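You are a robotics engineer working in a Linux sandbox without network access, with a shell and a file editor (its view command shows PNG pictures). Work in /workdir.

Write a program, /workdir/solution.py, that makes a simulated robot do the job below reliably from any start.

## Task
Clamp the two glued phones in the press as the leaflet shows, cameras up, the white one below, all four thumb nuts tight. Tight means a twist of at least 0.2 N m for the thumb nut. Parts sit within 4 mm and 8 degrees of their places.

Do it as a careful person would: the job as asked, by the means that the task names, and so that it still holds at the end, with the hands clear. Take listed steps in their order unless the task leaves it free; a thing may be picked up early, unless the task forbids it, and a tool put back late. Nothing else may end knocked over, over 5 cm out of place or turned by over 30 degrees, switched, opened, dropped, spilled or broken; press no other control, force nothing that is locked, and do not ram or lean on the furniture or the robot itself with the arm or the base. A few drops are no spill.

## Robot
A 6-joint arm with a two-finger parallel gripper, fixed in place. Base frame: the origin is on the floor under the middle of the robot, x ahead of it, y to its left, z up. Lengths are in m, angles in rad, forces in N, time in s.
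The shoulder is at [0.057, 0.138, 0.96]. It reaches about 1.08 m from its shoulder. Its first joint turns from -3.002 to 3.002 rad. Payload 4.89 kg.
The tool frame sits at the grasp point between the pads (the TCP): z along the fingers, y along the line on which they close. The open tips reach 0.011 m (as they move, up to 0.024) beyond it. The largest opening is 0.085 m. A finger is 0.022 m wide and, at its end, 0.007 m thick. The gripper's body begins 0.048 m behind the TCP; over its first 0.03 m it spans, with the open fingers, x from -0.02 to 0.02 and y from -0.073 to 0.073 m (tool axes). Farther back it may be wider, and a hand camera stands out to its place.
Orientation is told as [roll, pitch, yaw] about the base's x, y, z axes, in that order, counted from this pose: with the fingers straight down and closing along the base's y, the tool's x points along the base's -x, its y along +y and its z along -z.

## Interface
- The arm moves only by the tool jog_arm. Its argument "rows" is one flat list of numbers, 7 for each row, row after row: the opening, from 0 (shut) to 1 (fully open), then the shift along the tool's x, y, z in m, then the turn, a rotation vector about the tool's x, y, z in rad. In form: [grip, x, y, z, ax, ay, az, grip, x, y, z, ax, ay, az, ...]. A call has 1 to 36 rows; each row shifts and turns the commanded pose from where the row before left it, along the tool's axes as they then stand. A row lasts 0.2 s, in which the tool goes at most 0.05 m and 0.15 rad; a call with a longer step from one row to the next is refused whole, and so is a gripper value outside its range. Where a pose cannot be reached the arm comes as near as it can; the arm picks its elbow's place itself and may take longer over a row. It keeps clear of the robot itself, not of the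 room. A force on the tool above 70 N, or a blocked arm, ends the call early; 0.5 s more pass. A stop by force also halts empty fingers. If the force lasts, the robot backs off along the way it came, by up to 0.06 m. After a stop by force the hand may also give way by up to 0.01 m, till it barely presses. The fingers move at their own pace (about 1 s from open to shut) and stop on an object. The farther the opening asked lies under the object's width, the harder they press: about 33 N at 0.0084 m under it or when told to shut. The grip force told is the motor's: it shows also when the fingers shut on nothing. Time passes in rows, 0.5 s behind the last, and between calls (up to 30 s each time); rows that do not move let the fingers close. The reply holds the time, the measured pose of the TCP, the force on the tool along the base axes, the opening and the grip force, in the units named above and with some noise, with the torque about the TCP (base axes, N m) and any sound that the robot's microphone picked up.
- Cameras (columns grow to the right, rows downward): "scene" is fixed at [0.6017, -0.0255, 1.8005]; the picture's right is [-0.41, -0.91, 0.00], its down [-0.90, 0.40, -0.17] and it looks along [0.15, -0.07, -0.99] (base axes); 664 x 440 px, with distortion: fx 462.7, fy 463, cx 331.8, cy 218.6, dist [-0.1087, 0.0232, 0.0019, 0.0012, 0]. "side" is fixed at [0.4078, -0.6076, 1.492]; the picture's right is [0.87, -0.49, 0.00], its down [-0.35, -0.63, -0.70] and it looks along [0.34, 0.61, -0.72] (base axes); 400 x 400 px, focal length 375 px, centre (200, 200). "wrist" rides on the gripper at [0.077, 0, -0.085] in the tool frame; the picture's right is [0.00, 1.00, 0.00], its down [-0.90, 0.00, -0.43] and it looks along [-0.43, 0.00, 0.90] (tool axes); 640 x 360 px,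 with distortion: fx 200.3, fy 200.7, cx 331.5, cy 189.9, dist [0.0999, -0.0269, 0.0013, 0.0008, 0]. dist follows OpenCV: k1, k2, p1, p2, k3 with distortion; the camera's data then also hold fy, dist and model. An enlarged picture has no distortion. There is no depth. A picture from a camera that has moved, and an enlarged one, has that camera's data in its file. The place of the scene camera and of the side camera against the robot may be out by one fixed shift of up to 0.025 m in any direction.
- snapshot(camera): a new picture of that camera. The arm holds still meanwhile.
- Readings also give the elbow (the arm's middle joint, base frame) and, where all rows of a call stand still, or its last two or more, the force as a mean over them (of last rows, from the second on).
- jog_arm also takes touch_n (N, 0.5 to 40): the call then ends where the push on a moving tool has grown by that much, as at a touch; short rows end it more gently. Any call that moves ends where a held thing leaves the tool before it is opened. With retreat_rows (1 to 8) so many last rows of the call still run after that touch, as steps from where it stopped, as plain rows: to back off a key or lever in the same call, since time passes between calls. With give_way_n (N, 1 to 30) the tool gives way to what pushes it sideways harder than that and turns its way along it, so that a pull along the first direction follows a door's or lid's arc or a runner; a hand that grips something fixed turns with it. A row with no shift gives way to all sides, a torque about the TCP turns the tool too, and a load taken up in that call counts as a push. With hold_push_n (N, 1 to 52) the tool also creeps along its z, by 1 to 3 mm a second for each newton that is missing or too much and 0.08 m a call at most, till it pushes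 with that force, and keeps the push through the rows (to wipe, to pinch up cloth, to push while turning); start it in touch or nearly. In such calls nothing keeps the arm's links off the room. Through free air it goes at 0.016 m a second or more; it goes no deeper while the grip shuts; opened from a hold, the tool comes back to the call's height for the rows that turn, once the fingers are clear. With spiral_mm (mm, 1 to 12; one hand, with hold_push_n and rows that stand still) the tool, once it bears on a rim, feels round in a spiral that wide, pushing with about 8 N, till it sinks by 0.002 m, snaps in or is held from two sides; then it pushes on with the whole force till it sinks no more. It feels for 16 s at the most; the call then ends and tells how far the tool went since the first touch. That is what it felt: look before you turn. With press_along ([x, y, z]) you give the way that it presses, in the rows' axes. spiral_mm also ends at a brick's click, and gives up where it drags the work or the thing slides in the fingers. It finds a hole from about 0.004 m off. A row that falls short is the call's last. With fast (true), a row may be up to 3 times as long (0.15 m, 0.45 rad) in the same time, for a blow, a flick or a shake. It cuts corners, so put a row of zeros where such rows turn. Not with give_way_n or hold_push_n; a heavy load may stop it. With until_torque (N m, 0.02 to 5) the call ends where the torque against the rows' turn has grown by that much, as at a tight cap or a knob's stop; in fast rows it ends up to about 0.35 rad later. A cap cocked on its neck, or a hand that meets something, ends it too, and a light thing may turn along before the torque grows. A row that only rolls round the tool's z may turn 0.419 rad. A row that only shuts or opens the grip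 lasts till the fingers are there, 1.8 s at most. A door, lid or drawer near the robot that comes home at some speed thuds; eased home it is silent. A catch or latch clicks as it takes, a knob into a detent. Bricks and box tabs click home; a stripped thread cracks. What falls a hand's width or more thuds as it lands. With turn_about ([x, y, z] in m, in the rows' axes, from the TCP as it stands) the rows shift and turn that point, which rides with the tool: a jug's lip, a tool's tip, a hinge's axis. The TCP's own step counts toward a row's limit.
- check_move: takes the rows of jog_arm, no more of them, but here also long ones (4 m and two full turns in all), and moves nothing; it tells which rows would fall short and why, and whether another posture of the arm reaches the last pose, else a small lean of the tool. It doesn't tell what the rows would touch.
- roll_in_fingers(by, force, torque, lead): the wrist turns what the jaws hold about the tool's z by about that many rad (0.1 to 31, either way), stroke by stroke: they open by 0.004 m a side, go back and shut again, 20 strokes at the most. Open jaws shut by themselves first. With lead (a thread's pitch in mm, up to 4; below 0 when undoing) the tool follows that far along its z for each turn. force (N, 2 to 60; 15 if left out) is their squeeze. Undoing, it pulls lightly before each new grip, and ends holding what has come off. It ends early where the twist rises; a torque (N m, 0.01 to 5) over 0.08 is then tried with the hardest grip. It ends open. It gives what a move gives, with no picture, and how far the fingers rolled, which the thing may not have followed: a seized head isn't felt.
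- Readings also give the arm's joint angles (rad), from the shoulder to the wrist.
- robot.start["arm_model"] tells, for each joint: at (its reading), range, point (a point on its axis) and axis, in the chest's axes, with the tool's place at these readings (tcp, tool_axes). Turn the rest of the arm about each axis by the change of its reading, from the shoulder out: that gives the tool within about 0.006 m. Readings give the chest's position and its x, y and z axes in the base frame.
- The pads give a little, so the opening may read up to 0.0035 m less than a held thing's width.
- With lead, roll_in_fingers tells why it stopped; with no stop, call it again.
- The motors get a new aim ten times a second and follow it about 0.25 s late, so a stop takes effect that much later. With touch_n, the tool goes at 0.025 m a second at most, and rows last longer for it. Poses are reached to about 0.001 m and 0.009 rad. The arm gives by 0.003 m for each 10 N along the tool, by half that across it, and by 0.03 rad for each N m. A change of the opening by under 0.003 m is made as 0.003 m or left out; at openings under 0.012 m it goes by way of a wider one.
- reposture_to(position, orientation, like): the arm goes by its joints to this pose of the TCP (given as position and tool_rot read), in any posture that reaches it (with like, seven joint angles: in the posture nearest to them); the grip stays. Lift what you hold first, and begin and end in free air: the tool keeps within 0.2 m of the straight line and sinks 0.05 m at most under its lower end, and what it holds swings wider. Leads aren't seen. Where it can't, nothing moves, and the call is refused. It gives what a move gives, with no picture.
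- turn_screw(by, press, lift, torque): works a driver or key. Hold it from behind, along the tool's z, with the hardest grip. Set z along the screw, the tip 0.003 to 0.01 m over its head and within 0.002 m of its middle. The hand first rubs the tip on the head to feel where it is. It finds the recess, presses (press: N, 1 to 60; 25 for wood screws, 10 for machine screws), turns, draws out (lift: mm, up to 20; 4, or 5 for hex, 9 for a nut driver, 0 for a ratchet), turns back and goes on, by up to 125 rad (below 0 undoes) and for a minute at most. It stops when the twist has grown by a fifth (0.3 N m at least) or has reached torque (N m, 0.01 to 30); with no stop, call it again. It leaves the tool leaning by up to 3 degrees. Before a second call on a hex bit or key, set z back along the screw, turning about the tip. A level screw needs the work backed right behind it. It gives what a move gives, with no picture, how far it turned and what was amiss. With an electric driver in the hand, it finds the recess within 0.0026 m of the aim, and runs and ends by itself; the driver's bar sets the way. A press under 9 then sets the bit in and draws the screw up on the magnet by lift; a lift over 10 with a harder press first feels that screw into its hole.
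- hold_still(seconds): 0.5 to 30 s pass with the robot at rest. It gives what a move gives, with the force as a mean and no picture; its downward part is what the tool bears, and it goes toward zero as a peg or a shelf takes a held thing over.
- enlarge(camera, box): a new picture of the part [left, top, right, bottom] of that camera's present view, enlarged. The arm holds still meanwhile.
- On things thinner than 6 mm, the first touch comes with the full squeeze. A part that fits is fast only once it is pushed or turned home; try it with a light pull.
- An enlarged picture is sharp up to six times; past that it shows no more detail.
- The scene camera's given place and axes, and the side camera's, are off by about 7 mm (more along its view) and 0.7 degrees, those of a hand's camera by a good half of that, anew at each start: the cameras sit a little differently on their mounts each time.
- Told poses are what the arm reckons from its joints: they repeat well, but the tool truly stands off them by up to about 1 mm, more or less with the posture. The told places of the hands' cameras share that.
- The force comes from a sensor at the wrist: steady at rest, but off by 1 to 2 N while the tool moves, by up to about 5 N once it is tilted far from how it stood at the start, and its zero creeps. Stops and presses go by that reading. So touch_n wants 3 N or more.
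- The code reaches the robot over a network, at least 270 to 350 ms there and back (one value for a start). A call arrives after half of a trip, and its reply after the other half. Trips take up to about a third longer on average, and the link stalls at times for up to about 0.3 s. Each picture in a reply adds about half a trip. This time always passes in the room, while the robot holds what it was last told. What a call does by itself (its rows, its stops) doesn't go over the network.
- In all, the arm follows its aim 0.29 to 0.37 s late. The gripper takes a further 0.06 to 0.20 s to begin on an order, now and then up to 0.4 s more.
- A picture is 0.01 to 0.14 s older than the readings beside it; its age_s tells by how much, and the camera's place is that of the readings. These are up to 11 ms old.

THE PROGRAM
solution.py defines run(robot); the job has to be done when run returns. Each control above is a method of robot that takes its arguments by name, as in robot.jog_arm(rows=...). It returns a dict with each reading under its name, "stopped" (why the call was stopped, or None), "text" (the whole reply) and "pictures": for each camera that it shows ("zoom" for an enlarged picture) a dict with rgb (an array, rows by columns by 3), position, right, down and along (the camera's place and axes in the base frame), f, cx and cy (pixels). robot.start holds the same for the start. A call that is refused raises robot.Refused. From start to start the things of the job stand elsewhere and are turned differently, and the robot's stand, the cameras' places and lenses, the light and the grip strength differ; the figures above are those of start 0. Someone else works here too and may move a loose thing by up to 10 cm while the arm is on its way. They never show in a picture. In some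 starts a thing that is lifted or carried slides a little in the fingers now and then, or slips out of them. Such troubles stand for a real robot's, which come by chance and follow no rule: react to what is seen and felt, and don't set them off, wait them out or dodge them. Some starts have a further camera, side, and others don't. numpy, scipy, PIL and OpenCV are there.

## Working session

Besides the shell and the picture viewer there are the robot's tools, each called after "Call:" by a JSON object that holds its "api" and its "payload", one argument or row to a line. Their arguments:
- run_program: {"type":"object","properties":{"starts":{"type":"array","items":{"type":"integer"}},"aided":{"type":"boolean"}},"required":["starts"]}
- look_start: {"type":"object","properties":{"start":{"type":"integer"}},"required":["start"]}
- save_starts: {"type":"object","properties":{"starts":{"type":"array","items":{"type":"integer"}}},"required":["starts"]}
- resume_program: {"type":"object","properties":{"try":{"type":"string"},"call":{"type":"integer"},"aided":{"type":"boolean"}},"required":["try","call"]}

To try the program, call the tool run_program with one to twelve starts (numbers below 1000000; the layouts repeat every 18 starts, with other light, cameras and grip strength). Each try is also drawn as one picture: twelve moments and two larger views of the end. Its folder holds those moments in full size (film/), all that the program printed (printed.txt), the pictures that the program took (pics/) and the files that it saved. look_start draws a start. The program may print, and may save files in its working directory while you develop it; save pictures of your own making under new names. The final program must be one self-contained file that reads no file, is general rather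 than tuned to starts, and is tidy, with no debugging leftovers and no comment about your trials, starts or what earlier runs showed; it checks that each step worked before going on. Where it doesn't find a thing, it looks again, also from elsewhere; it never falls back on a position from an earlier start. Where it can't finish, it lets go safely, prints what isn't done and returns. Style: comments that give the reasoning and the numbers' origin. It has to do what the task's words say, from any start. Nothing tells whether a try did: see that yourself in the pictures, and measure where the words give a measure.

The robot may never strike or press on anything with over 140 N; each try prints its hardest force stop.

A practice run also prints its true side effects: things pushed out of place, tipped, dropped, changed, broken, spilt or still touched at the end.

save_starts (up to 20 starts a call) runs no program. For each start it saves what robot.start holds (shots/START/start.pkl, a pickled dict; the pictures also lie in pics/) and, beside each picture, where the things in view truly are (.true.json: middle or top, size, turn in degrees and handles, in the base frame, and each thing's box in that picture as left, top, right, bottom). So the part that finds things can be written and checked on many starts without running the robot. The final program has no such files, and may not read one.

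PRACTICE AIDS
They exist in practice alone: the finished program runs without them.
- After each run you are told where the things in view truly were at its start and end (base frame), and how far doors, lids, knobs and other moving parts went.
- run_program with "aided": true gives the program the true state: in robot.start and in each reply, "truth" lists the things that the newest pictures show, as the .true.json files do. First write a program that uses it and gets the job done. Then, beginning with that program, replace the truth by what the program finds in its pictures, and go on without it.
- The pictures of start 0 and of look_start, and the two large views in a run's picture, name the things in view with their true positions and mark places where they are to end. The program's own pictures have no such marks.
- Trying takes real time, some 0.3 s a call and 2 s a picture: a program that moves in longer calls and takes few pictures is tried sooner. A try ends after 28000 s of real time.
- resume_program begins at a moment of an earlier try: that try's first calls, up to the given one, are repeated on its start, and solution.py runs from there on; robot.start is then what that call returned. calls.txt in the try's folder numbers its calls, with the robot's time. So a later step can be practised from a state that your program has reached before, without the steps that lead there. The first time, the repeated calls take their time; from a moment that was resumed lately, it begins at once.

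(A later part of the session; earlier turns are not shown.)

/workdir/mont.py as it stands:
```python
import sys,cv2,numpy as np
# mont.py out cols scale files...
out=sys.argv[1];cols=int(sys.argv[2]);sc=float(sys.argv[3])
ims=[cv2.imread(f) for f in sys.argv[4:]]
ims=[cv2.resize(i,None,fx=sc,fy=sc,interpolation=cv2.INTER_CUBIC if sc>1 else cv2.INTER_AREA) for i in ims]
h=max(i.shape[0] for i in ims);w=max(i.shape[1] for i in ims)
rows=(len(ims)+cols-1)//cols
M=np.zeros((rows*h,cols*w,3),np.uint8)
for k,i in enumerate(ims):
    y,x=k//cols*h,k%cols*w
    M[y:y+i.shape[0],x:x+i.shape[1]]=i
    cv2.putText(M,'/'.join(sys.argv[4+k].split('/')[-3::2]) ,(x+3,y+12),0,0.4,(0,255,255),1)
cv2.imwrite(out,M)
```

View /workdir/v/a.png

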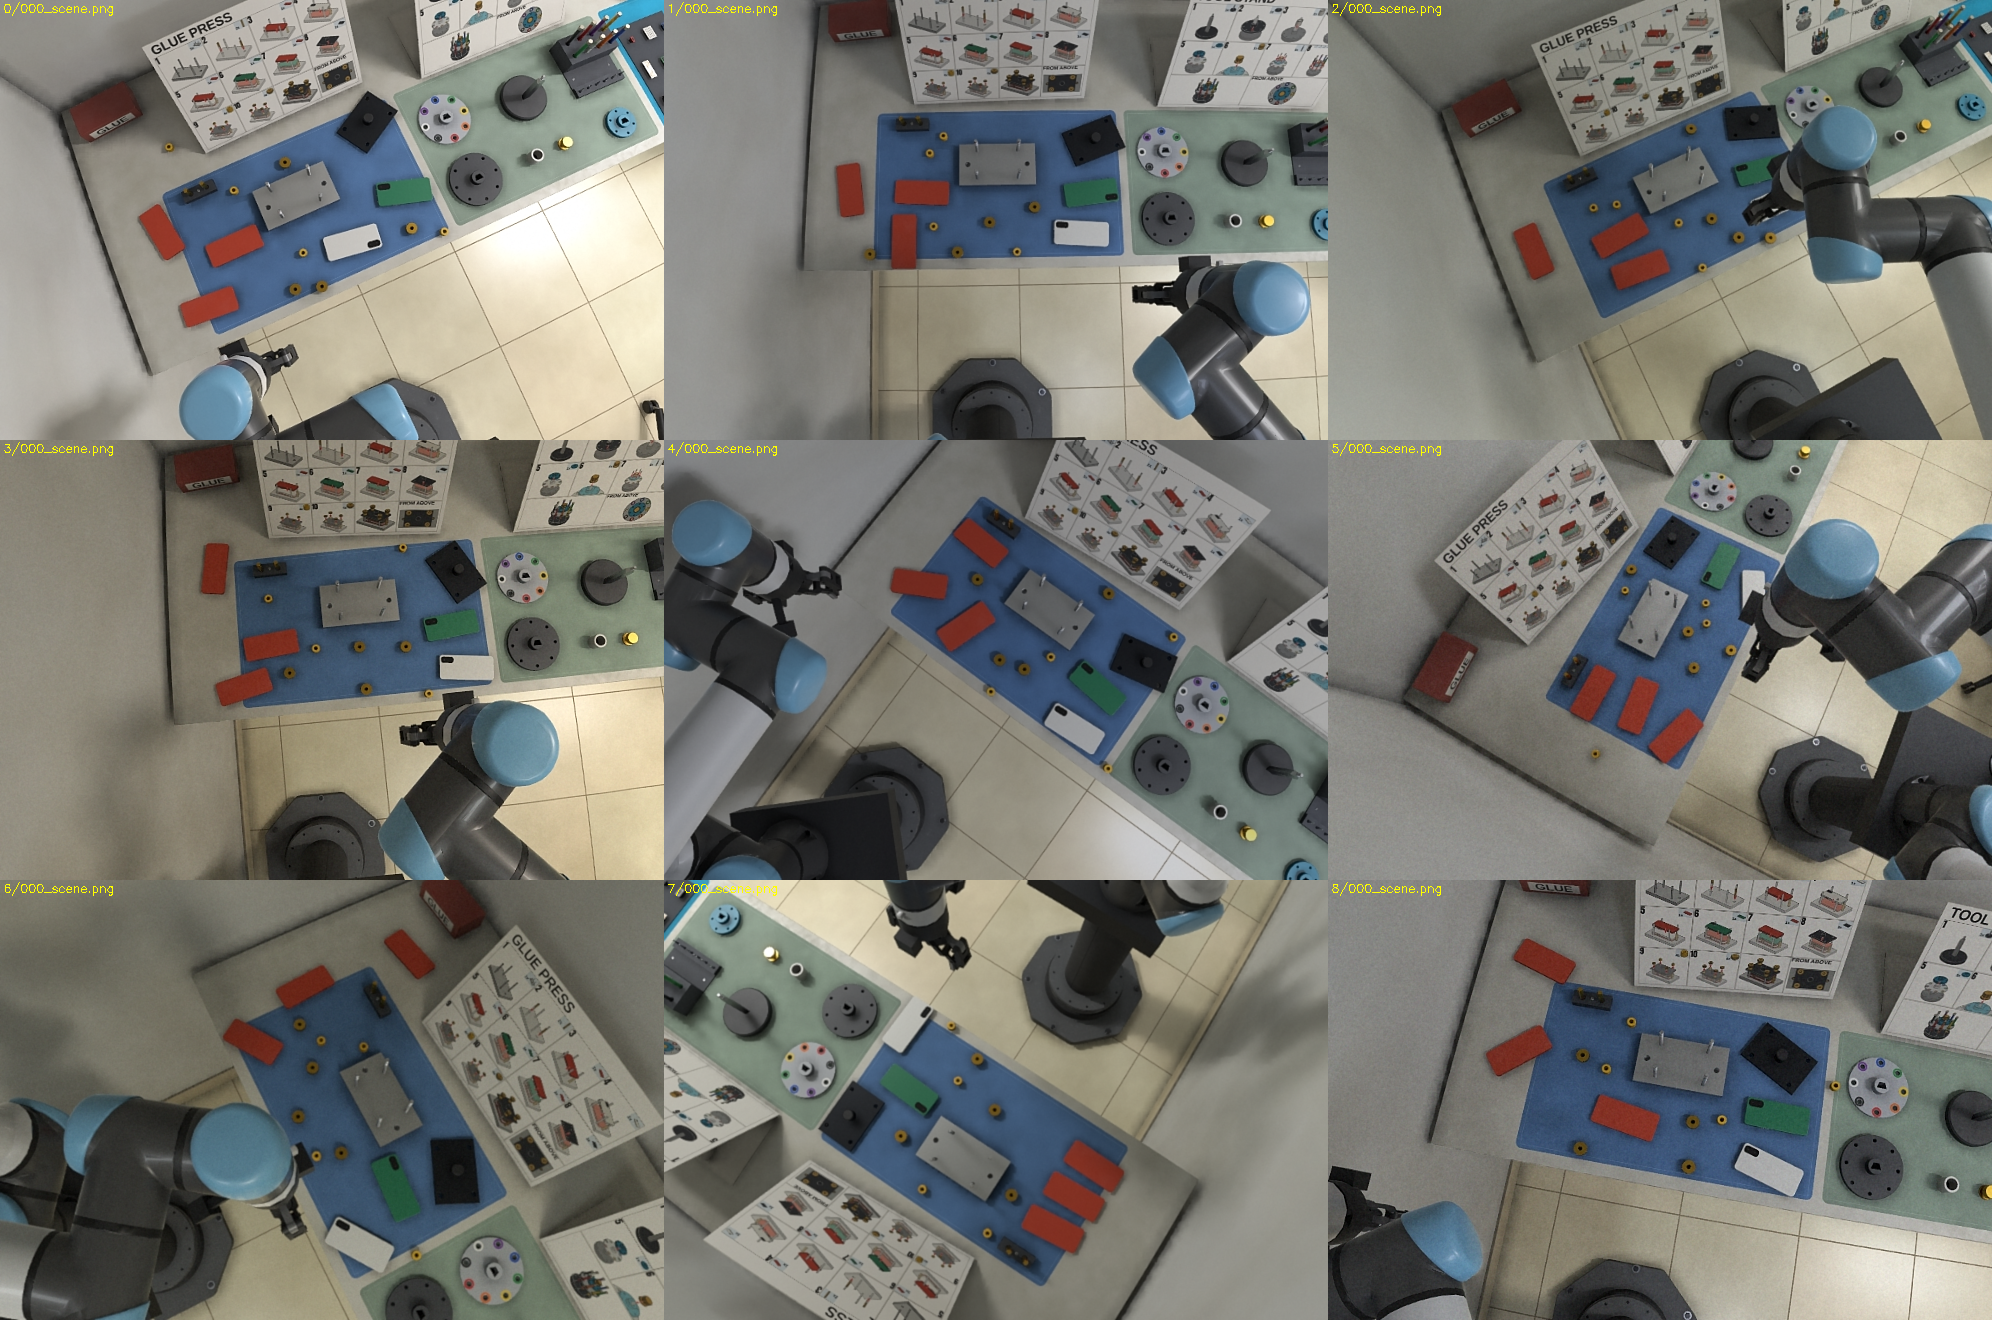

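View /workdir/v/b.png

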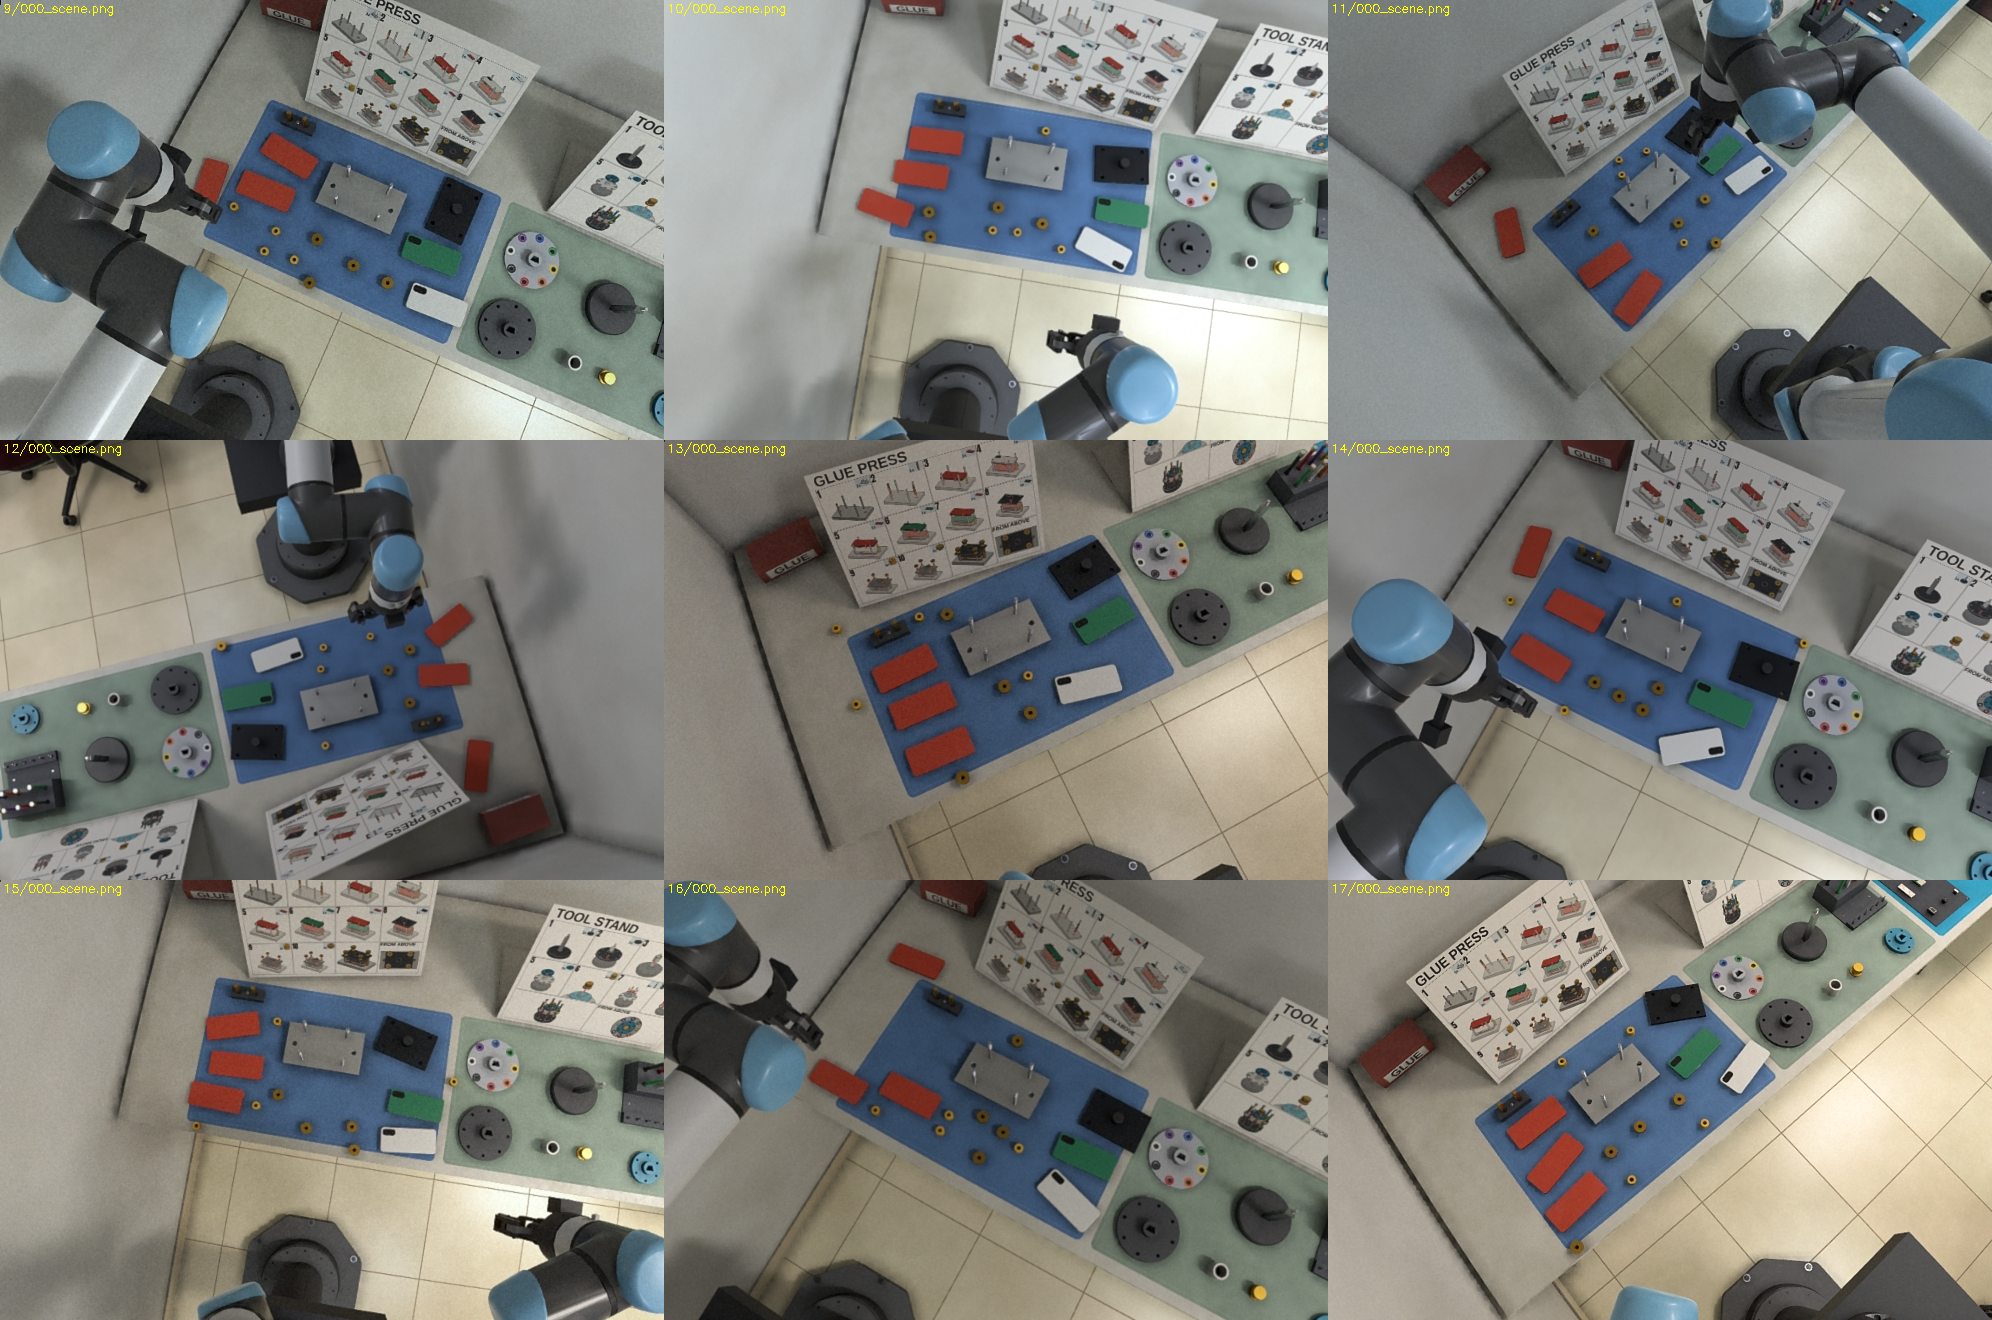

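```bash
cd /workdir
cat > solution.py <<'E'
import numpy as np, pickle, time
from scipy.spatial.transform import Rotation as Rot
R0=np.diag([-1.,1,-1])
def Rof(r): return Rot.from_euler('xyz',r['tool_rot']).as_matrix()@R0
def Ryaw(y,tilt=0): return Rot.from_euler('z',y).as_matrix()@R0@Rot.from_euler('y',tilt).as_matrix()
class A:
    def __init__(s,robot): s.r=robot; s.last=robot.start; s.g=1
    def go(s,p,R,step=0.04,**kw):
        p0=np.array(s.last['position']);R1=Rof(s.last)
        rv=Rot.from_matrix(R1.T@R).as_rotvec()
        n=int(max(1,np.ceil(np.linalg.norm(p-p0)/step),np.ceil(np.linalg.norm(rv)/0.14)))
        rows=[]
        for i in range(n):
            Ri=R1@Rot.from_rotvec(rv*i/n).as_matrix()
            rows+=[s.g,*(Ri.T@(p-p0)/n),*(rv/n)]
        t=time.time()
        s.last=s.r.jog_arm(rows=[float(x) for x in rows],**kw)
        print('go',np.round(p,4),n,'err',np.round(np.array(s.last['position'])-p,4),np.round(Rot.from_matrix(Rof(s.last)@R.T).as_rotvec(),4),list(s.last.get('pictures',{})),s.last['time_s'],round(time.time()-t,2),s.last['stopped'])
        return s.last
def run(robot):
    a=A(robot)
    r=a.go(np.array([.83,-0.01,0.93]),Ryaw(0))
    print(r['text']); print({k:v for k,v in r.items() if k not in('pictures','truth','text')})
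    r=robot.snapshot(camera='wrist'); print(r['text']); print(list(r))
    r=robot.enlarge(camera='wrist',box=[210,100,450,300]); print(r['text']); print(list(r))
    for yaw in (0,np.pi/2,-np.pi/2):
      for z in (0.93,0.87):
        a.go(np.array([.83,-0.01,z]),Ryaw(yaw))
        a.go(np.array([.83,-0.01,z]),Ryaw(yaw))
        r=robot.enlarge(camera='wrist',box=[200,140,460,290]); print({k:(v.shape if k=='rgb' else v) for k,v in r['pictures']['zoom'].items()})
    r=robot.check_move(rows=[1,0,0.3,0,0,0,0]); print(r)
    r=robot.check_move(rows=[1,0,-0.3,0,0,0,0]); print(r)
    a.g=0
    r=robot.jog_arm(rows=[0,0,0,0,0,0,0]); print(r['text'])
    r=robot.snapshot(camera='wrist')
    r=robot.enlarge(camera='wrist',box=[280,200,390,280])
    r=robot.hold_still(seconds=0.5);print(r['text'])
E
```

```text
(no output)
```

Call:
{"api": "run_program", "payload": {
  "starts": [0]
}}

```text
start 0: the program ran to its end; ended at 33 s after 27 calls; force stops 0; side effects: none; picture: runs/003_start0/film.png
truly, at the start (base frame, m): silicone pad middle [0.687, 0.254, 0.734], turned 86.0 degrees; glued phone middle [0.688, -0.105, 0.735], turned 82.0 degrees; silicone pad middle [0.792, 0.148, 0.734], turned -90.0 degrees; glued phone middle [0.746, -0.265, 0.735], turned -107.0 degrees; silicone pad middle [0.893, 0.294, 0.734], turned 10.0 degrees; press plate middle [0.94, -0.259, 0.746], turned -59.0 degrees; stop pin middle [0.945, 0.195, 0.761], turned -90.0 degrees; stop pin middle [0.945, 0.155, 0.761], turned -90.0 degrees; buffer sleeve middle [1.078, 0.204, 0.737], turned 178.0 degrees; buffer sleeve middle [0.623, -0.308, 0.737], turned -13.0 degrees; buffer sleeve middle [0.913, 0.099, 0.737], turned -9.0 degrees; buffer sleeve middle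 [0.712, 0.008, 0.737], turned -59.0 degrees; thumb nut middle [0.643, 0.057, 0.737], turned -98.0 degrees; thumb nut middle [0.625, 0.0, 0.737], turned 107.0 degrees; thumb nut middle [0.925, -0.037, 0.737], turned 130.0 degrees; thumb nut middle [0.661, -0.242, 0.737], turned -171.0 degrees
truly, at the end (base frame, m): silicone pad middle [0.687, 0.254, 0.734], turned 86.0 degrees; glued phone middle [0.688, -0.105, 0.735], turned 82.0 degrees; silicone pad middle [0.792, 0.148, 0.734], turned -90.0 degrees; glued phone middle [0.746, -0.265, 0.735], turned -107.0 degrees; silicone pad middle [0.893, 0.294, 0.734], turned 10.0 degrees; press plate middle [0.94, -0.259, 0.746], turned -59.0 degrees; stop pin middle [0.945, 0.195, 0.761], turned -90.0 degrees; stop pin middle [0.945, 0.155, 0.761], turned -90.0 degrees; buffer sleeve middle [1.078, 0.204, 0.737], turned 178.0 degrees; buffer sleeve middle [0.623, -0.308, 0.737], turned -13.0 degrees; buffer sleeve middle [0.913, 0.099, 0.737], turned -9.0 degrees; buffer sleeve middle [0.712, 0.008, 0.737], turned -59.0 degrees; thumb nut middle [0.643, 0.057, 0.737], turned -98.0 degrees; thumb nut middle [0.625, 0.0, 0.737], turned 107.0 degrees; thumb nut middle [0.925, -0.037, 0.737], turned 130.0 degrees; thumb nut middle [0.661, -0.242, 0.737], turned -171.0 degrees
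osition': array([ 0.8307, -0.0862,  0.9543]), 'right': array([-1.    ,  0.0013,  0.0036]), 'down': array([0.0027, 0.9045, 0.4264]), 'along': array([-0.0027,  0.4265, -0.9045]), 'f': 487.8, 'cx': 323.7, 'cy': 120.6, 'age_s': 0.023, 'rgb': (358, 640, 3)}
go [ 0.83 -0.01  0.93] 23 err [-0.0002  0.0001 -0.0006] [ 0.      0.     -0.0022] [] 22.9 2.52 None
go [ 0.83 -0.01  0.93] 1 err [ 0.0008 -0.0001  0.0003] [ 0.     -0.002   0.0018] [] 24.1 1.44 None
{'position': array([0.8307, 0.0671, 1.0149]), 'right': array([1.0e+00, 9.0e-04, 1.8e-03]), 'down': array([ 1.000e-04, -9.026e-01,  4.304e-01]), 'along': array([ 0.0021, -0.4304, -0.9026]), 'f': 487.8, 'cx': 323.7, 'cy': 120.6, 'age_s': 0.029, 'rgb': (358, 640, 3)}
go [ 0.83 -0.01  0.87] 2 err [0.     0.0003 0.0006] [0.002  0.004  0.0018] [] 25.9 0.87 None
go [ 0.83 -0.01  0.87] 1 err [-0.0002  0.0003 -0.0005] [0.002  0.004  0.0018] [] 27.1 0.56 None
{'position': array([0.8302, 0.0675, 0.9542]), 'right': array([ 1.    ,  0.001 , -0.0025]), 'down': array([ 0.0021, -0.9029,  0.4297]), 'along': array([-0.0019, -0.4297, -0.9029]), 'f': 487.8, 'cx': 323.7, 'cy': 120.6, 'age_s': 0.031, 'rgb': (358, 640, 3)}
{'stopped': None, 'text': 'would fall short: row 1 (row 1: joint 3 at its end (1 is at the shoulder); short by 0.156 m and 0.0 rad; no clear posture reaches the last pose from here)', 'would fall short': 'row 1 (row 1: joint 3 at its end (1 is at the shoulder); short by 0.156 m and 0.0 rad; no clear posture reaches the last pose from here)', 'pictures': {}}
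{'stopped': None, 'text': 'every row is in reach', 'every row is in reach': '', 'pictures': {}}
time_s: 30.4
position: [0.8294, -0.0099, 0.8692]
tool_rot: [0.002, -0.001, -1.569]
contact_force: [-0.3, 0.4, -0.2]
mean force: [-0.11, 0.59, 0.0]
moment: [-0.06, -0.05, -0.01]
gripper_width: 0.0
gripper_force: 23.5
joint angles: [-0.188, 0.771, 0.0, 1.201, 1.976, 1.571, 1.382]
elbow: [0.353, -0.0482, 1.2639]
joints allow a turn about the tool's z of: [1.571, -4.363]
chest position: [-0.0, 0.0001, 0.9599]
chest axes: [[1.0, 0.0, 0.0], [0.0, 1.0, 0.0], [0.0, 0.0, 1.0]]
time_s: 32.8
position: [0.8294, -0.0099, 0.8692]
tool_rot: [0.002, -0.001, -1.569]
contact_force: [0.0, 0.8, 0.0]
mean force: [-0.32, 0.64, 0.01]
moment: [-0.11, 0.0, 0.0]
gripper_width: 0.0
gripper_force: 23.4
joint angles: [-0.188, 0.771, 0.0, 1.201, 1.976, 1.571, 1.382]
elbow: [0.353, -0.0482, 1.2639]
chest position: [-0.0, 0.0001, 0.9599]
chest axes: [[1.0, 0.0, 0.0], [0.0, 1.0, 0.0], [0.0, 0.0, 1.0]]
```

```bash
cd /workdir; ls runs; cat runs/003*/printed.txt | cut -c1-700; ls runs/003*/pics | grep png | tr '\n' ' '; cat runs/003*/calls.txt | cut -c1-150 | head -20
```

```text
002_start0
003_start0
go [ 0.83 -0.01  0.93] 9 err [ 0.0002 -0.0006 -0.0005] [0.004 0.004 0.002] [] 2.6 1.72 None
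time_s: 2.6
position: [0.8302, -0.0106, 0.9295]
tool_rot: [0.004, 0.004, 0.002]
contact_force: [0.1, 0.8, 0.0]
moment: [-0.12, 0.01, 0.0]
gripper_width: 0.0853
gripper_force: 0.0
joint angles: [-0.188, 0.726, 0.0, 1.121, 1.841, 1.567, -0.19]
elbow: [0.3379, -0.0461, 1.2778]
joints allow a turn about the tool's z of: [3.142, -2.793]
chest position: [-0.0, 0.0001, 0.9599]
chest axes: [[1.0, -0.0001, 0.0], [0.0001, 1.0, 0.0], [0.0, 0.0, 1.0]]
{'stopped': None, 'time_s': 2.6, 'position': [0.8302, -0.0106, 0.9295], 'tool_rot': [0.004, 0.004, 0.002], 'contact_force': [0.1, 0.8, 0.0], 'moment': [-0.12, 0.01, 0.0], 'gripper_width': 0.0853, 'gripper_force': 0.0, 'joint angles': [-0.188, 0.726, 0.0, 1.121, 1.841, 1.567, -0.19], 'elbow': [0.3379, -0.0461, 1.2778], "joints allow a turn about the tool's z of": [3.142, -2.793], 'chest position': [-0.0, 0.0001, 0.9599], 'chest axes': [[1.0, -0.0001, 0.0], [0.0001, 1.0, 0.0], [0.0, 0.0, 1.0]]}
taken
['stopped', 'text', 'taken', 'pictures']
1.84 times; it has an f, cx and cy of its own
['stopped', 'text', '1.84 times; it has an f, cx and cy of its own', 'pictures']
go [ 0.83 -0.01  0.93] 1 err [-0.0001 -0.0003 -0.0003] [0.002 0.    0.002] [] 4.8 0.72 None
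go [ 0.83 -0.01  0.93] 1 err [-0.0002  0.0007  0.0002] [-0.009 -0.002 -0.007] [] 5.9 0.61 None
{'position': array([ 0.7531, -0.0074,  1.0148]), 'right': array([ 0.0068,  0.9999, -0.009 ]), 'down': array([ 0.9013, -0.0022,  0.433 ]), 'along': array([ 0.4329, -0.011 , -0.9013]), 'f': 487.8, 'cx': 323.7, 'cy': 120.6, 'age_s': 0.034, 'rgb': (358, 640, 3)}
go [ 0.83 -0.01  0.87] 2 err [0.0002 0.0006 0.0003] [ 0.002 -0.002  0.002] [] 7.8 1.01 None
go [ 0.83 -0.01  0.87] 1 err [-0.0001 -0.0004  0.0003] [ 0.    -0.002  0.002] [] 8.9 0.74 None
{'position': array([ 0.7529, -0.0102,  0.9547]), 'right': array([-2.2e-03,  1.0e+00,  1.0e-04]), 'down': array([0.9013, 0.0019, 0.4333]), 'along': array([ 0.4333,  0.0011, -0.9013]), 'f': 487.8, 'cx': 323.7, 'cy': 120.6, 'age_s': 0.037, 'rgb': (358, 640, 3)}
go [ 0.83 -0.01  0.93] 12 err [ 0.     -0.0002 -0.0002] [0.005  0.002  0.0012] [] 12.8 2.15 None
go [ 0.83 -0.01  0.93] 1 err [ 0.0001 -0.0001 -0.0002] [-0.004   0.005  -0.0018] [] 13.9 1.35 None
{'position': array([ 0.8304, -0.0864,  1.0148]), 'right': array([-1.    ,  0.0014,  0.0042]), 'down': array([0.0031, 0.9043, 0.4268]), 'along': array([-0.0032,  0.4268, -0.9043]), 'f': 487.8, 'cx': 323.7, 'cy': 120.6, 'age_s': 0.031, 'rgb': (358, 640, 3)}
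go [ 0.83 -0.01  0.87] 2 err [ 0.0002 -0.0003  0.0006] [ 0.002  -0.007  -0.0008] [] 15.7 0.79 None
go [ 0.83 -0.01  0.87] 1 err [ 0.0001 -0.0001 -0.0004] [-0.003   0.003  -0.0018] [] 16.9 0.6 None
{'position': array([ 0.8307, -0.0862,  0.9543]), 'right': array([-1.    ,  0.0013,  0.0036]), 'down': array([0.0027, 0.9045, 0.4264]), 'along': array([-0.0027,  0.4265, -0.9045]), 'f': 487.8, 'cx': 323.7, 'cy': 120.6, 'age_s': 0.023, 'rgb': (358, 640, 3)}
go [ 0.83 -0.01  0.93] 23 err [-0.0002  0.0001 -0.0006] [ 0.      0.     -0.0022] [] 22.9 2.52 None
go [ 0.83 -0.01  0.93] 1 err [ 0.0008 -0.0001  0.0003] [ 0.     -0.002   0.0018] [] 24.1 1.44 None
{'position': array([0.8307, 0.0671, 1.0149]), 'right': array([1.0e+00, 9.0e-04, 1.8e-03]), 'down': array([ 1.000e-04, -9.026e-01,  4.304e-01]), 'along': array([ 0.0021, -0.4304, -0.9026]), 'f': 487.8, 'cx': 323.7, 'cy': 120.6, 'age_s': 0.029, 'rgb': (358, 640, 3)}
go [ 0.83 -0.01  0.87] 2 err [0.     0.0003 0.0006] [0.002  0.004  0.0018] [] 25.9 0.87 None
go [ 0.83 -0.01  0.87] 1 err [-0.0002  0.0003 -0.0005] [0.002  0.004  0.0018] [] 27.1 0.56 None
{'position': array([0.8302, 0.0675, 0.9542]), 'right': array([ 1.    ,  0.001 , -0.0025]), 'down': array([ 0.0021, -0.9029,  0.4297]), 'along': array([-0.0019, -0.4297, -0.9029]), 'f': 487.8, 'cx': 323.7, 'cy': 120.6, 'age_s': 0.031, 'rgb': (358, 640, 3)}
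{'stopped': None, 'text': 'would fall short: row 1 (row 1: joint 3 at its end (1 is at the shoulder); short by 0.156 m and 0.0 rad; no clear posture reaches the last pose from here)', 'would fall short': 'row 1 (row 1: joint 3 at its end (1 is at the shoulder); short by 0.156 m and 0.0 rad; no clear posture reaches the last pose from here)', 'pictures': {}}
{'stopped': None, 'text': 'every row is in reach', 'every row is in reach': '', 'pictures': {}}
time_s: 30.4
position: [0.8294, -0.0099, 0.8692]
tool_rot: [0.002, -0.001, -1.569]
contact_force: [-0.3, 0.4, -0.2]
mean force: [-0.11, 0.59, 0.0]
moment: [-0.06, -0.05, -0.01]
gripper_width: 0.0
gripper_force: 23.5
joint angles: [-0.188, 0.771, 0.0, 1.201, 1.976, 1.571, 1.382]
elbow: [0.353, -0.0482, 1.2639]
joints allow a turn about the tool's z of: [1.571, -4.363]
chest position: [-0.0, 0.0001, 0.9599]
chest axes: [[1.0, 0.0, 0.0], [0.0, 1.0, 0.0], [0.0, 0.0, 1.0]]
time_s: 32.8
position: [0.8294, -0.0099, 0.8692]
tool_rot: [0.002, -0.001, -1.569]
contact_force: [0.0, 0.8, 0.0]
mean force: [-0.32, 0.64, 0.01]
moment: [-0.11, 0.0, 0.0]
gripper_width: 0.0
gripper_force: 23.4
joint angles: [-0.188, 0.771, 0.0, 1.201, 1.976, 1.571, 1.382]
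elbow: [0.353, -0.0482, 1.2639]
chest position: [-0.0, 0.0001, 0.9599]
chest axes: [[1.0, 0.0, 0.0], [0.0, 1.0, 0.0], [0.0, 0.0, 1.0]]
000_scene.png 000_side.png 000_wrist.png 002_wrist.png 003_zoom.png 007_zoom.png 010_zoom.png 014_zoom.png 017_zoom.png 021_zoom.png 024_zoom.png 029_wrist.png 030_zoom.png 1 2.6 s jog_arm
2 2.9 s snapshot
3 3.5 s enlarge
4 4.8 s jog_arm
5 5.9 s jog_arm
6 6.2 s enlarge
7 7.8 s jog_arm
8 8.9 s jog_arm
9 9.2 s enlarge
10 12.8 s jog_arm
11 13.9 s jog_arm
12 14.2 s enlarge
13 15.7 s jog_arm
14 16.9 s jog_arm
15 17.2 s enlarge
16 22.9 s jog_arm
17 24.1 s jog_arm
18 24.4 s enlarge
19 25.9 s jog_arm
20 27.1 s jog_arm
```

```bash
cd /workdir; P=runs/003_start0/pics; python3 mont.py v/a.png 2 1 $P/002_wrist.png $P/010_zoom.png $P/017_zoom.png $P/024_zoom.png $P/029_wrist.png $P/030_zoom.png; cat $P/030_zoom.json
```

```text
{"position": [0.8293, 0.0673, 0.9537], "right": [1.0, 0.0011, 0.0026], "down": [-0.0002, -0.902, 0.4317], "along": [0.0028, -0.4316, -0.902], "f": 919.0, "cx": 304.3, "cy": -45.9, "age_s": 0.031}
```

View /workdir/v/a.png

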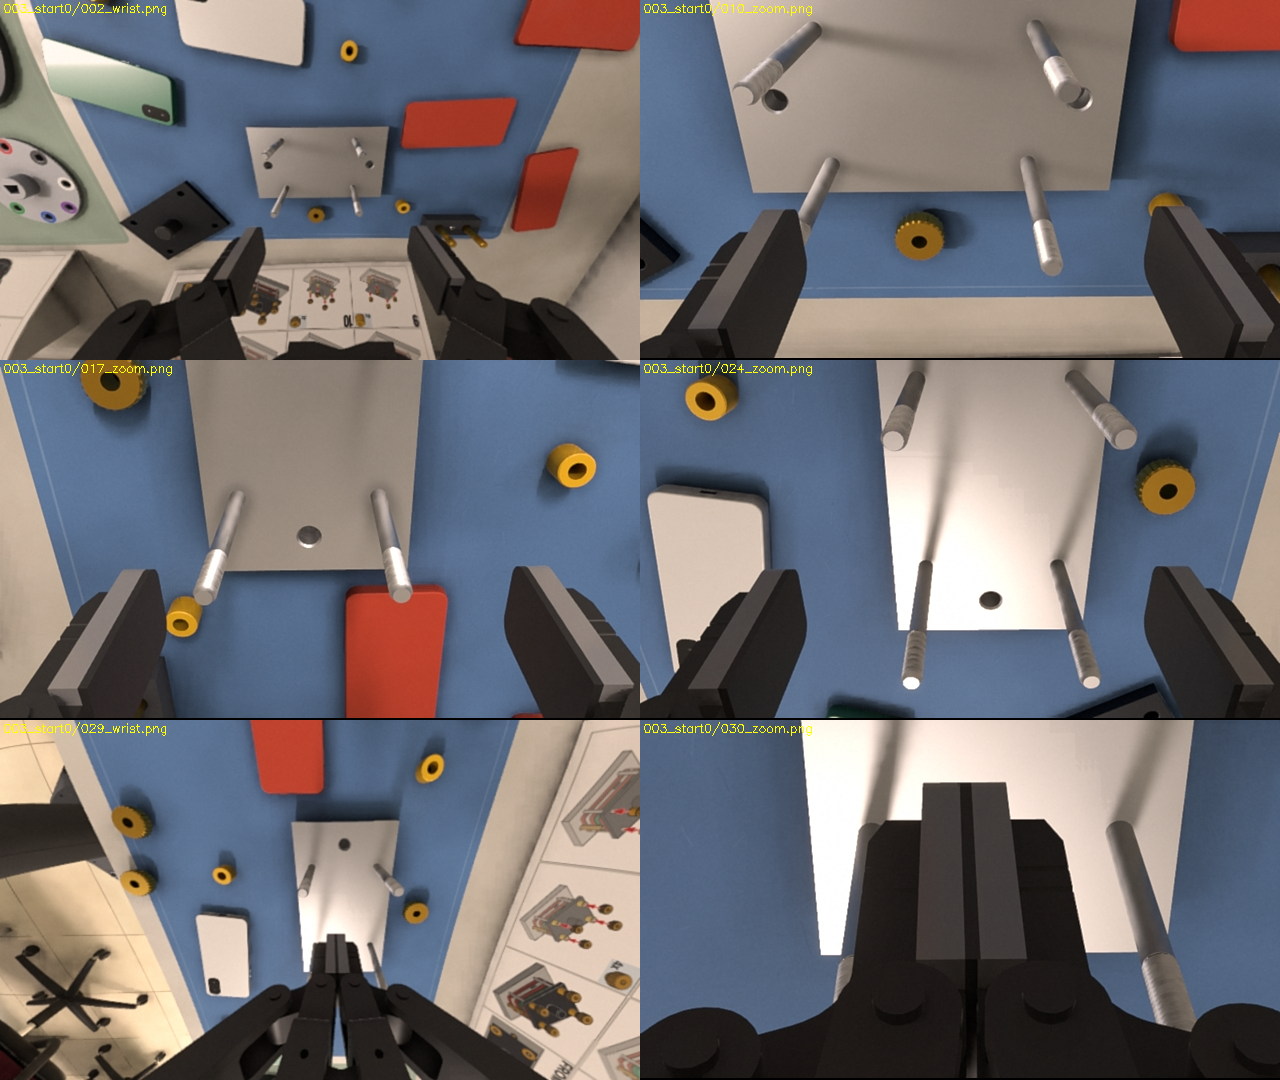

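View /workdir/runs/003_start0/film.png

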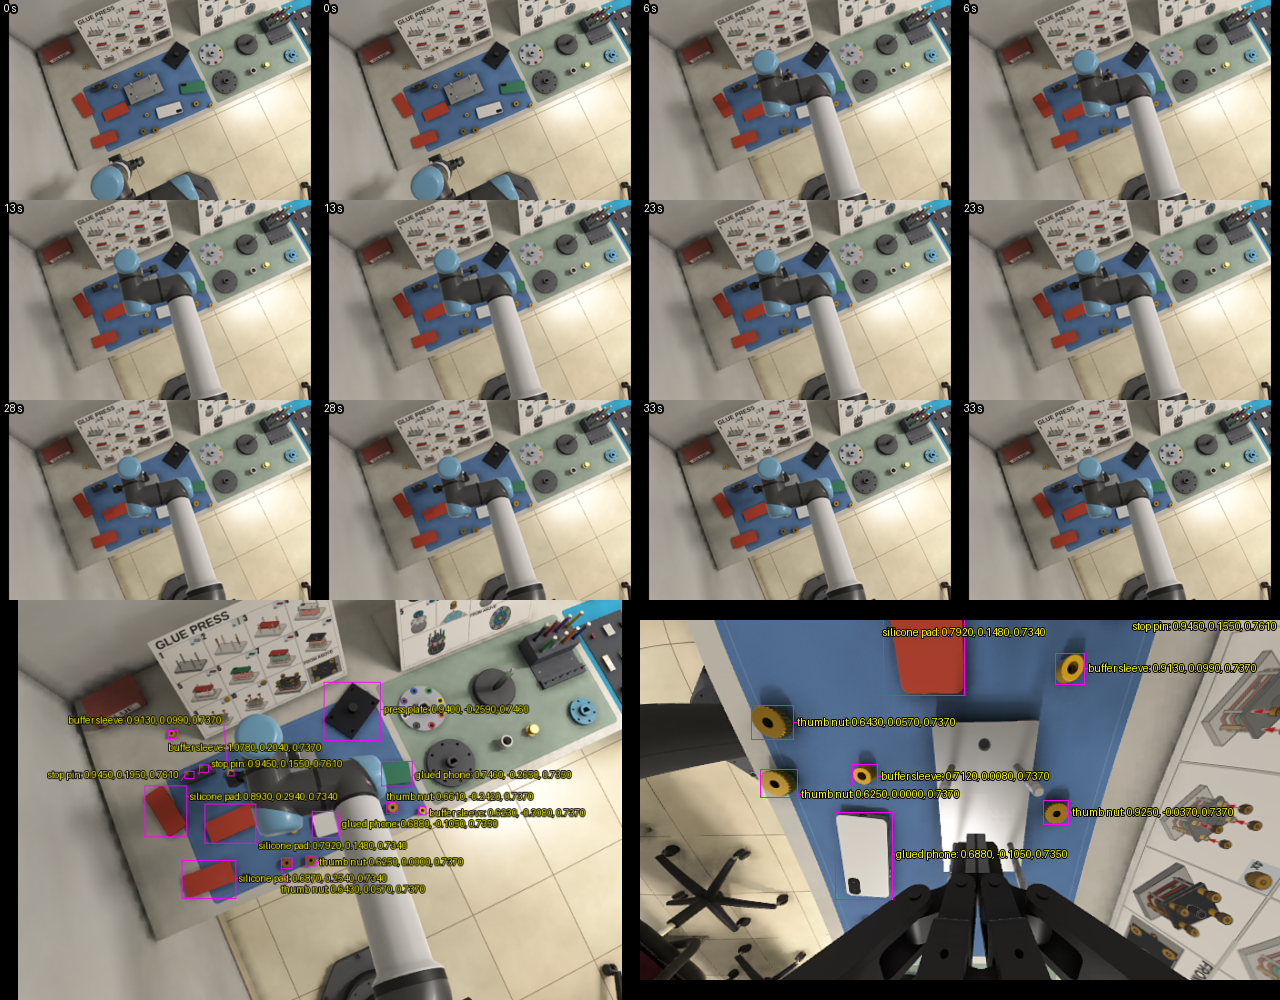

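```bash
cd /workdir; python3 - <<'E'
s=open('solution.py').read()
s=s[:s.index('def run')]
s=s.replace("        print('go'","        if 0:print('go'")
open('dev0.py','w').write(s)
s+='''
def show(t,r): print(t,r['position'],r['tool_rot'],r['contact_force'],r['time_s'])
def run(robot):
    a=A(robot)
    r=a.go(np.array([.83,-0.01,0.90]),Ryaw(0));show('go',r)
    for i in range(3): r=robot.jog_arm(rows=[1,0,0,0,0,0,0]);show('zero',r)
    for i in range(2): r=robot.hold_still(seconds=.5);show('hold',r)
    for i in range(6): r=robot.jog_arm(rows=[1,0,0.0002,0,0,0,0]);show('y+.2',r)
    for i in range(6): r=robot.jog_arm(rows=[1,0,0.001,0,0,0,0]);show('y+1',r)
    for i in range(6): r=robot.jog_arm(rows=[1,0,0,0.01*(-1)**i,0,0,0]);show('z10',r)
    for i in range(4): r=robot.jog_arm(rows=[1,0,0,0.01*(-1)**i,0,0,0]+[1,0,0,0,0,0,0]*3);show('z10+still',r)
    for i in range(4): r=robot.jog_arm(rows=[1,0,0,0.002*(-1)**i,0,0,0]*5,touch_n=4);show('touch',r)
    a.last=r
    c=np.array([.84,-0.005,0.745])
    for yaw in (0,-np.pi/2,-2.9,np.pi/2):
      for z,tilt,off in ((0.93,0,0.03),(0.88,0,0.03),(0.9,0.3,0.05)):
        R=Ryaw(yaw,tilt)
        p=np.array([.84,-0.005,z])+off*np.array([-np.cos(yaw),-np.sin(yaw),0])*(1 if tilt==0 else -1)
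        r=a.go(p,R);show('view',r)
        r=robot.enlarge(camera='wrist',box=[200,110,460,260])
'''
open('solution.py','w').write(s)
E
```

```text
(no output)
```

Call:
{"api": "run_program", "payload": {
  "starts": [0]
}}

```text
start 0: the program ran to its end; ended at 71 s after 56 calls; force stops 0; side effects: none; picture: runs/004_start0/film.png
truly, at the start (base frame, m): silicone pad middle [0.687, 0.254, 0.734], turned 86.0 degrees; glued phone middle [0.688, -0.105, 0.735], turned 82.0 degrees; silicone pad middle [0.792, 0.148, 0.734], turned -90.0 degrees; glued phone middle [0.746, -0.265, 0.735], turned -107.0 degrees; silicone pad middle [0.893, 0.294, 0.734], turned 10.0 degrees; press plate middle [0.94, -0.259, 0.746], turned -59.0 degrees; stop pin middle [0.945, 0.195, 0.761], turned -90.0 degrees; stop pin middle [0.945, 0.155, 0.761], turned -90.0 degrees; buffer sleeve middle [1.078, 0.204, 0.737], turned 178.0 degrees; buffer sleeve middle [0.623, -0.308, 0.737], turned -13.0 degrees; buffer sleeve middle [0.913, 0.099, 0.737], turned -9.0 degrees; buffer sleeve middle [0.712, 0.008, 0.737], turned -59.0 degrees; thumb nut middle [0.643, 0.057, 0.737], turned -98.0 degrees; thumb nut middle [0.625, 0.0, 0.737], turned 107.0 degrees; thumb nut middle [0.925, -0.037, 0.737], turned 130.0 degrees; thumb nut middle [0.661, -0.242, 0.737], turned -171.0 degrees
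truly, at the end (base frame, m): silicone pad middle [0.687, 0.254, 0.734], turned 86.0 degrees; glued phone middle [0.688, -0.105, 0.735], turned 82.0 degrees; silicone pad middle [0.792, 0.148, 0.734], turned -90.0 degrees; glued phone middle [0.746, -0.265, 0.735], turned -107.0 degrees; silicone pad middle [0.893, 0.294, 0.734], turned 10.0 degrees; press plate middle [0.94, -0.259, 0.746], turned -59.0 degrees; stop pin middle [0.945, 0.195, 0.761], turned -90.0 degrees; stop pin middle [0.945, 0.155, 0.761], turned -90.0 degrees; buffer sleeve middle [1.078, 0.204, 0.737], turned 178.0 degrees; buffer sleeve middle [0.623, -0.308, 0.737], turned -13.0 degrees; buffer sleeve middle [0.913, 0.099, 0.737], turned -9.0 degrees; buffer sleeve middle [0.712, 0.008, 0.737], turned -59.0 degrees; thumb nut middle [0.643, 0.057, 0.737], turned -98.0 degrees; thumb nut middle [0.625, 0.0, 0.737], turned 107.0 degrees; thumb nut middle [0.925, -0.037, 0.737], turned 130.0 degrees; thumb nut middle [0.661, -0.242, 0.737], turned -171.0 degrees
] 13.3
y+.2 [0.8301, -0.0097, 0.8997] [0.002, 0.0, 0.002] [-0.3, 0.5, -0.3] 14.4
y+.2 [0.8301, -0.0097, 0.8997] [0.002, 0.0, 0.002] [0.3, 0.8, -0.2] 15.6
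y+1 [0.8297, -0.0085, 0.8996] [0.002, 0.0, 0.002] [-0.2, 0.7, -0.3] 16.7
y+1 [0.8302, -0.0075, 0.8998] [0.002, 0.0, 0.002] [0.2, 0.9, -0.1] 17.9
y+1 [0.8295, -0.0061, 0.8998] [0.002, 0.0, 0.002] [0.0, 0.7, 0.2] 19.0
y+1 [0.83, -0.0052, 0.8996] [0.002, 0.0, 0.002] [0.1, 0.8, -0.2] 20.2
y+1 [0.8303, -0.0042, 0.8996] [0.002, 0.0, 0.002] [-0.2, 0.8, 0.3] 21.3
y+1 [0.8299, -0.0032, 0.8998] [0.002, 0.0, 0.002] [-0.2, 0.0, 0.1] 22.4
z10 [0.83, -0.0031, 0.89] [0.002, 0.0, 0.002] [0.3, 0.6, 0.2] 23.6
z10 [0.8299, -0.0029, 0.9002] [0.002, 0.0, 0.002] [0.5, 0.6, 0.2] 24.7
z10 [0.8301, -0.003, 0.8895] [0.002, 0.0, 0.002] [0.1, 0.2, 0.0] 25.9
z10 [0.8299, -0.003, 0.9002] [0.002, 0.0, 0.002] [-0.2, 0.6, -0.2] 27.0
z10 [0.83, -0.0028, 0.8895] [0.002, 0.0, 0.002] [0.0, 0.8, 0.1] 28.2
z10 [0.8299, -0.0031, 0.9] [0.002, 0.0, 0.002] [0.0, 0.7, -0.2] 29.3
z10+still [0.8298, -0.0029, 0.8898] [0.002, 0.0, 0.002] [-0.6, 0.8, -0.3] 31.1
z10+still [0.8301, -0.0027, 0.8998] [0.002, 0.0, 0.002] [-0.2, 0.7, 0.0] 32.8
z10+still [0.8298, -0.0029, 0.8895] [0.002, 0.0, 0.002] [0.2, 0.6, 0.6] 34.5
z10+still [0.8298, -0.0029, 0.8997] [0.002, 0.0, 0.002] [0.0, 0.5, -0.3] 36.3
touch [0.8304, -0.0029, 0.8898] [0.002, 0.0, 0.002] [-0.1, 0.4, 0.2] 38.2
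touch [0.8302, -0.0029, 0.9003] [0.002, 0.0, 0.002] [0.1, 0.3, -0.4] 40.2
touch [0.8303, -0.0029, 0.89] [0.002, 0.0, 0.002] [-0.4, 0.6, 0.2] 42.1
touch [0.8303, -0.003, 0.9002] [0.002, 0.0, 0.002] [0.1, 0.5, -0.2] 44.1
view [0.8094, -0.0054, 0.9292] [0.004, -0.002, 0.002] [0.0, 0.3, 0.4] 45.2
view [0.8102, -0.0049, 0.88] [-0.005, 0.004, -0.007] [0.1, 0.5, 0.1] 47.0
view [0.8887, -0.0048, 0.9006] [-0.003, 0.288, 0.0] [-0.4, 0.5, -0.3] 49.5
view [0.8412, 0.0254, 0.9306] [-0.005, 0.0, -1.571] [-0.1, 0.7, 0.3] 53.4
view [0.8404, 0.0247, 0.8803] [-0.007, 0.0, -1.569] [-0.7, 0.4, 0.0] 55.2
view [0.8398, -0.055, 0.9002] [0.002, 0.298, -1.566] [-0.2, 0.1, 0.4] 57.3
view [0.8693, 0.0013, 0.9294] [-0.002, 0.0, -2.906] [0.0, 0.3, -0.8] 60.7
view [0.8692, 0.0026, 0.8808] [-0.002, 0.0, -2.904] [-0.1, 0.4, 0.5] 62.6
view [0.791, -0.0172, 0.8998] [0.005, 0.305, -2.894] [-0.3, 0.3, 0.4] 64.6
view [0.8019, -0.022, 0.9062] [-0.05, 0.244, 2.991] [-0.4, 0.2, 0.4] 66.9
view [0.8024, -0.0232, 0.906] [-0.05, 0.243, 2.991] [-0.1, 0.9, 0.5] 68.5
view [0.8024, -0.0232, 0.9061] [-0.05, 0.243, 2.991] [-0.6, 0.7, 0.4] 70.2
```

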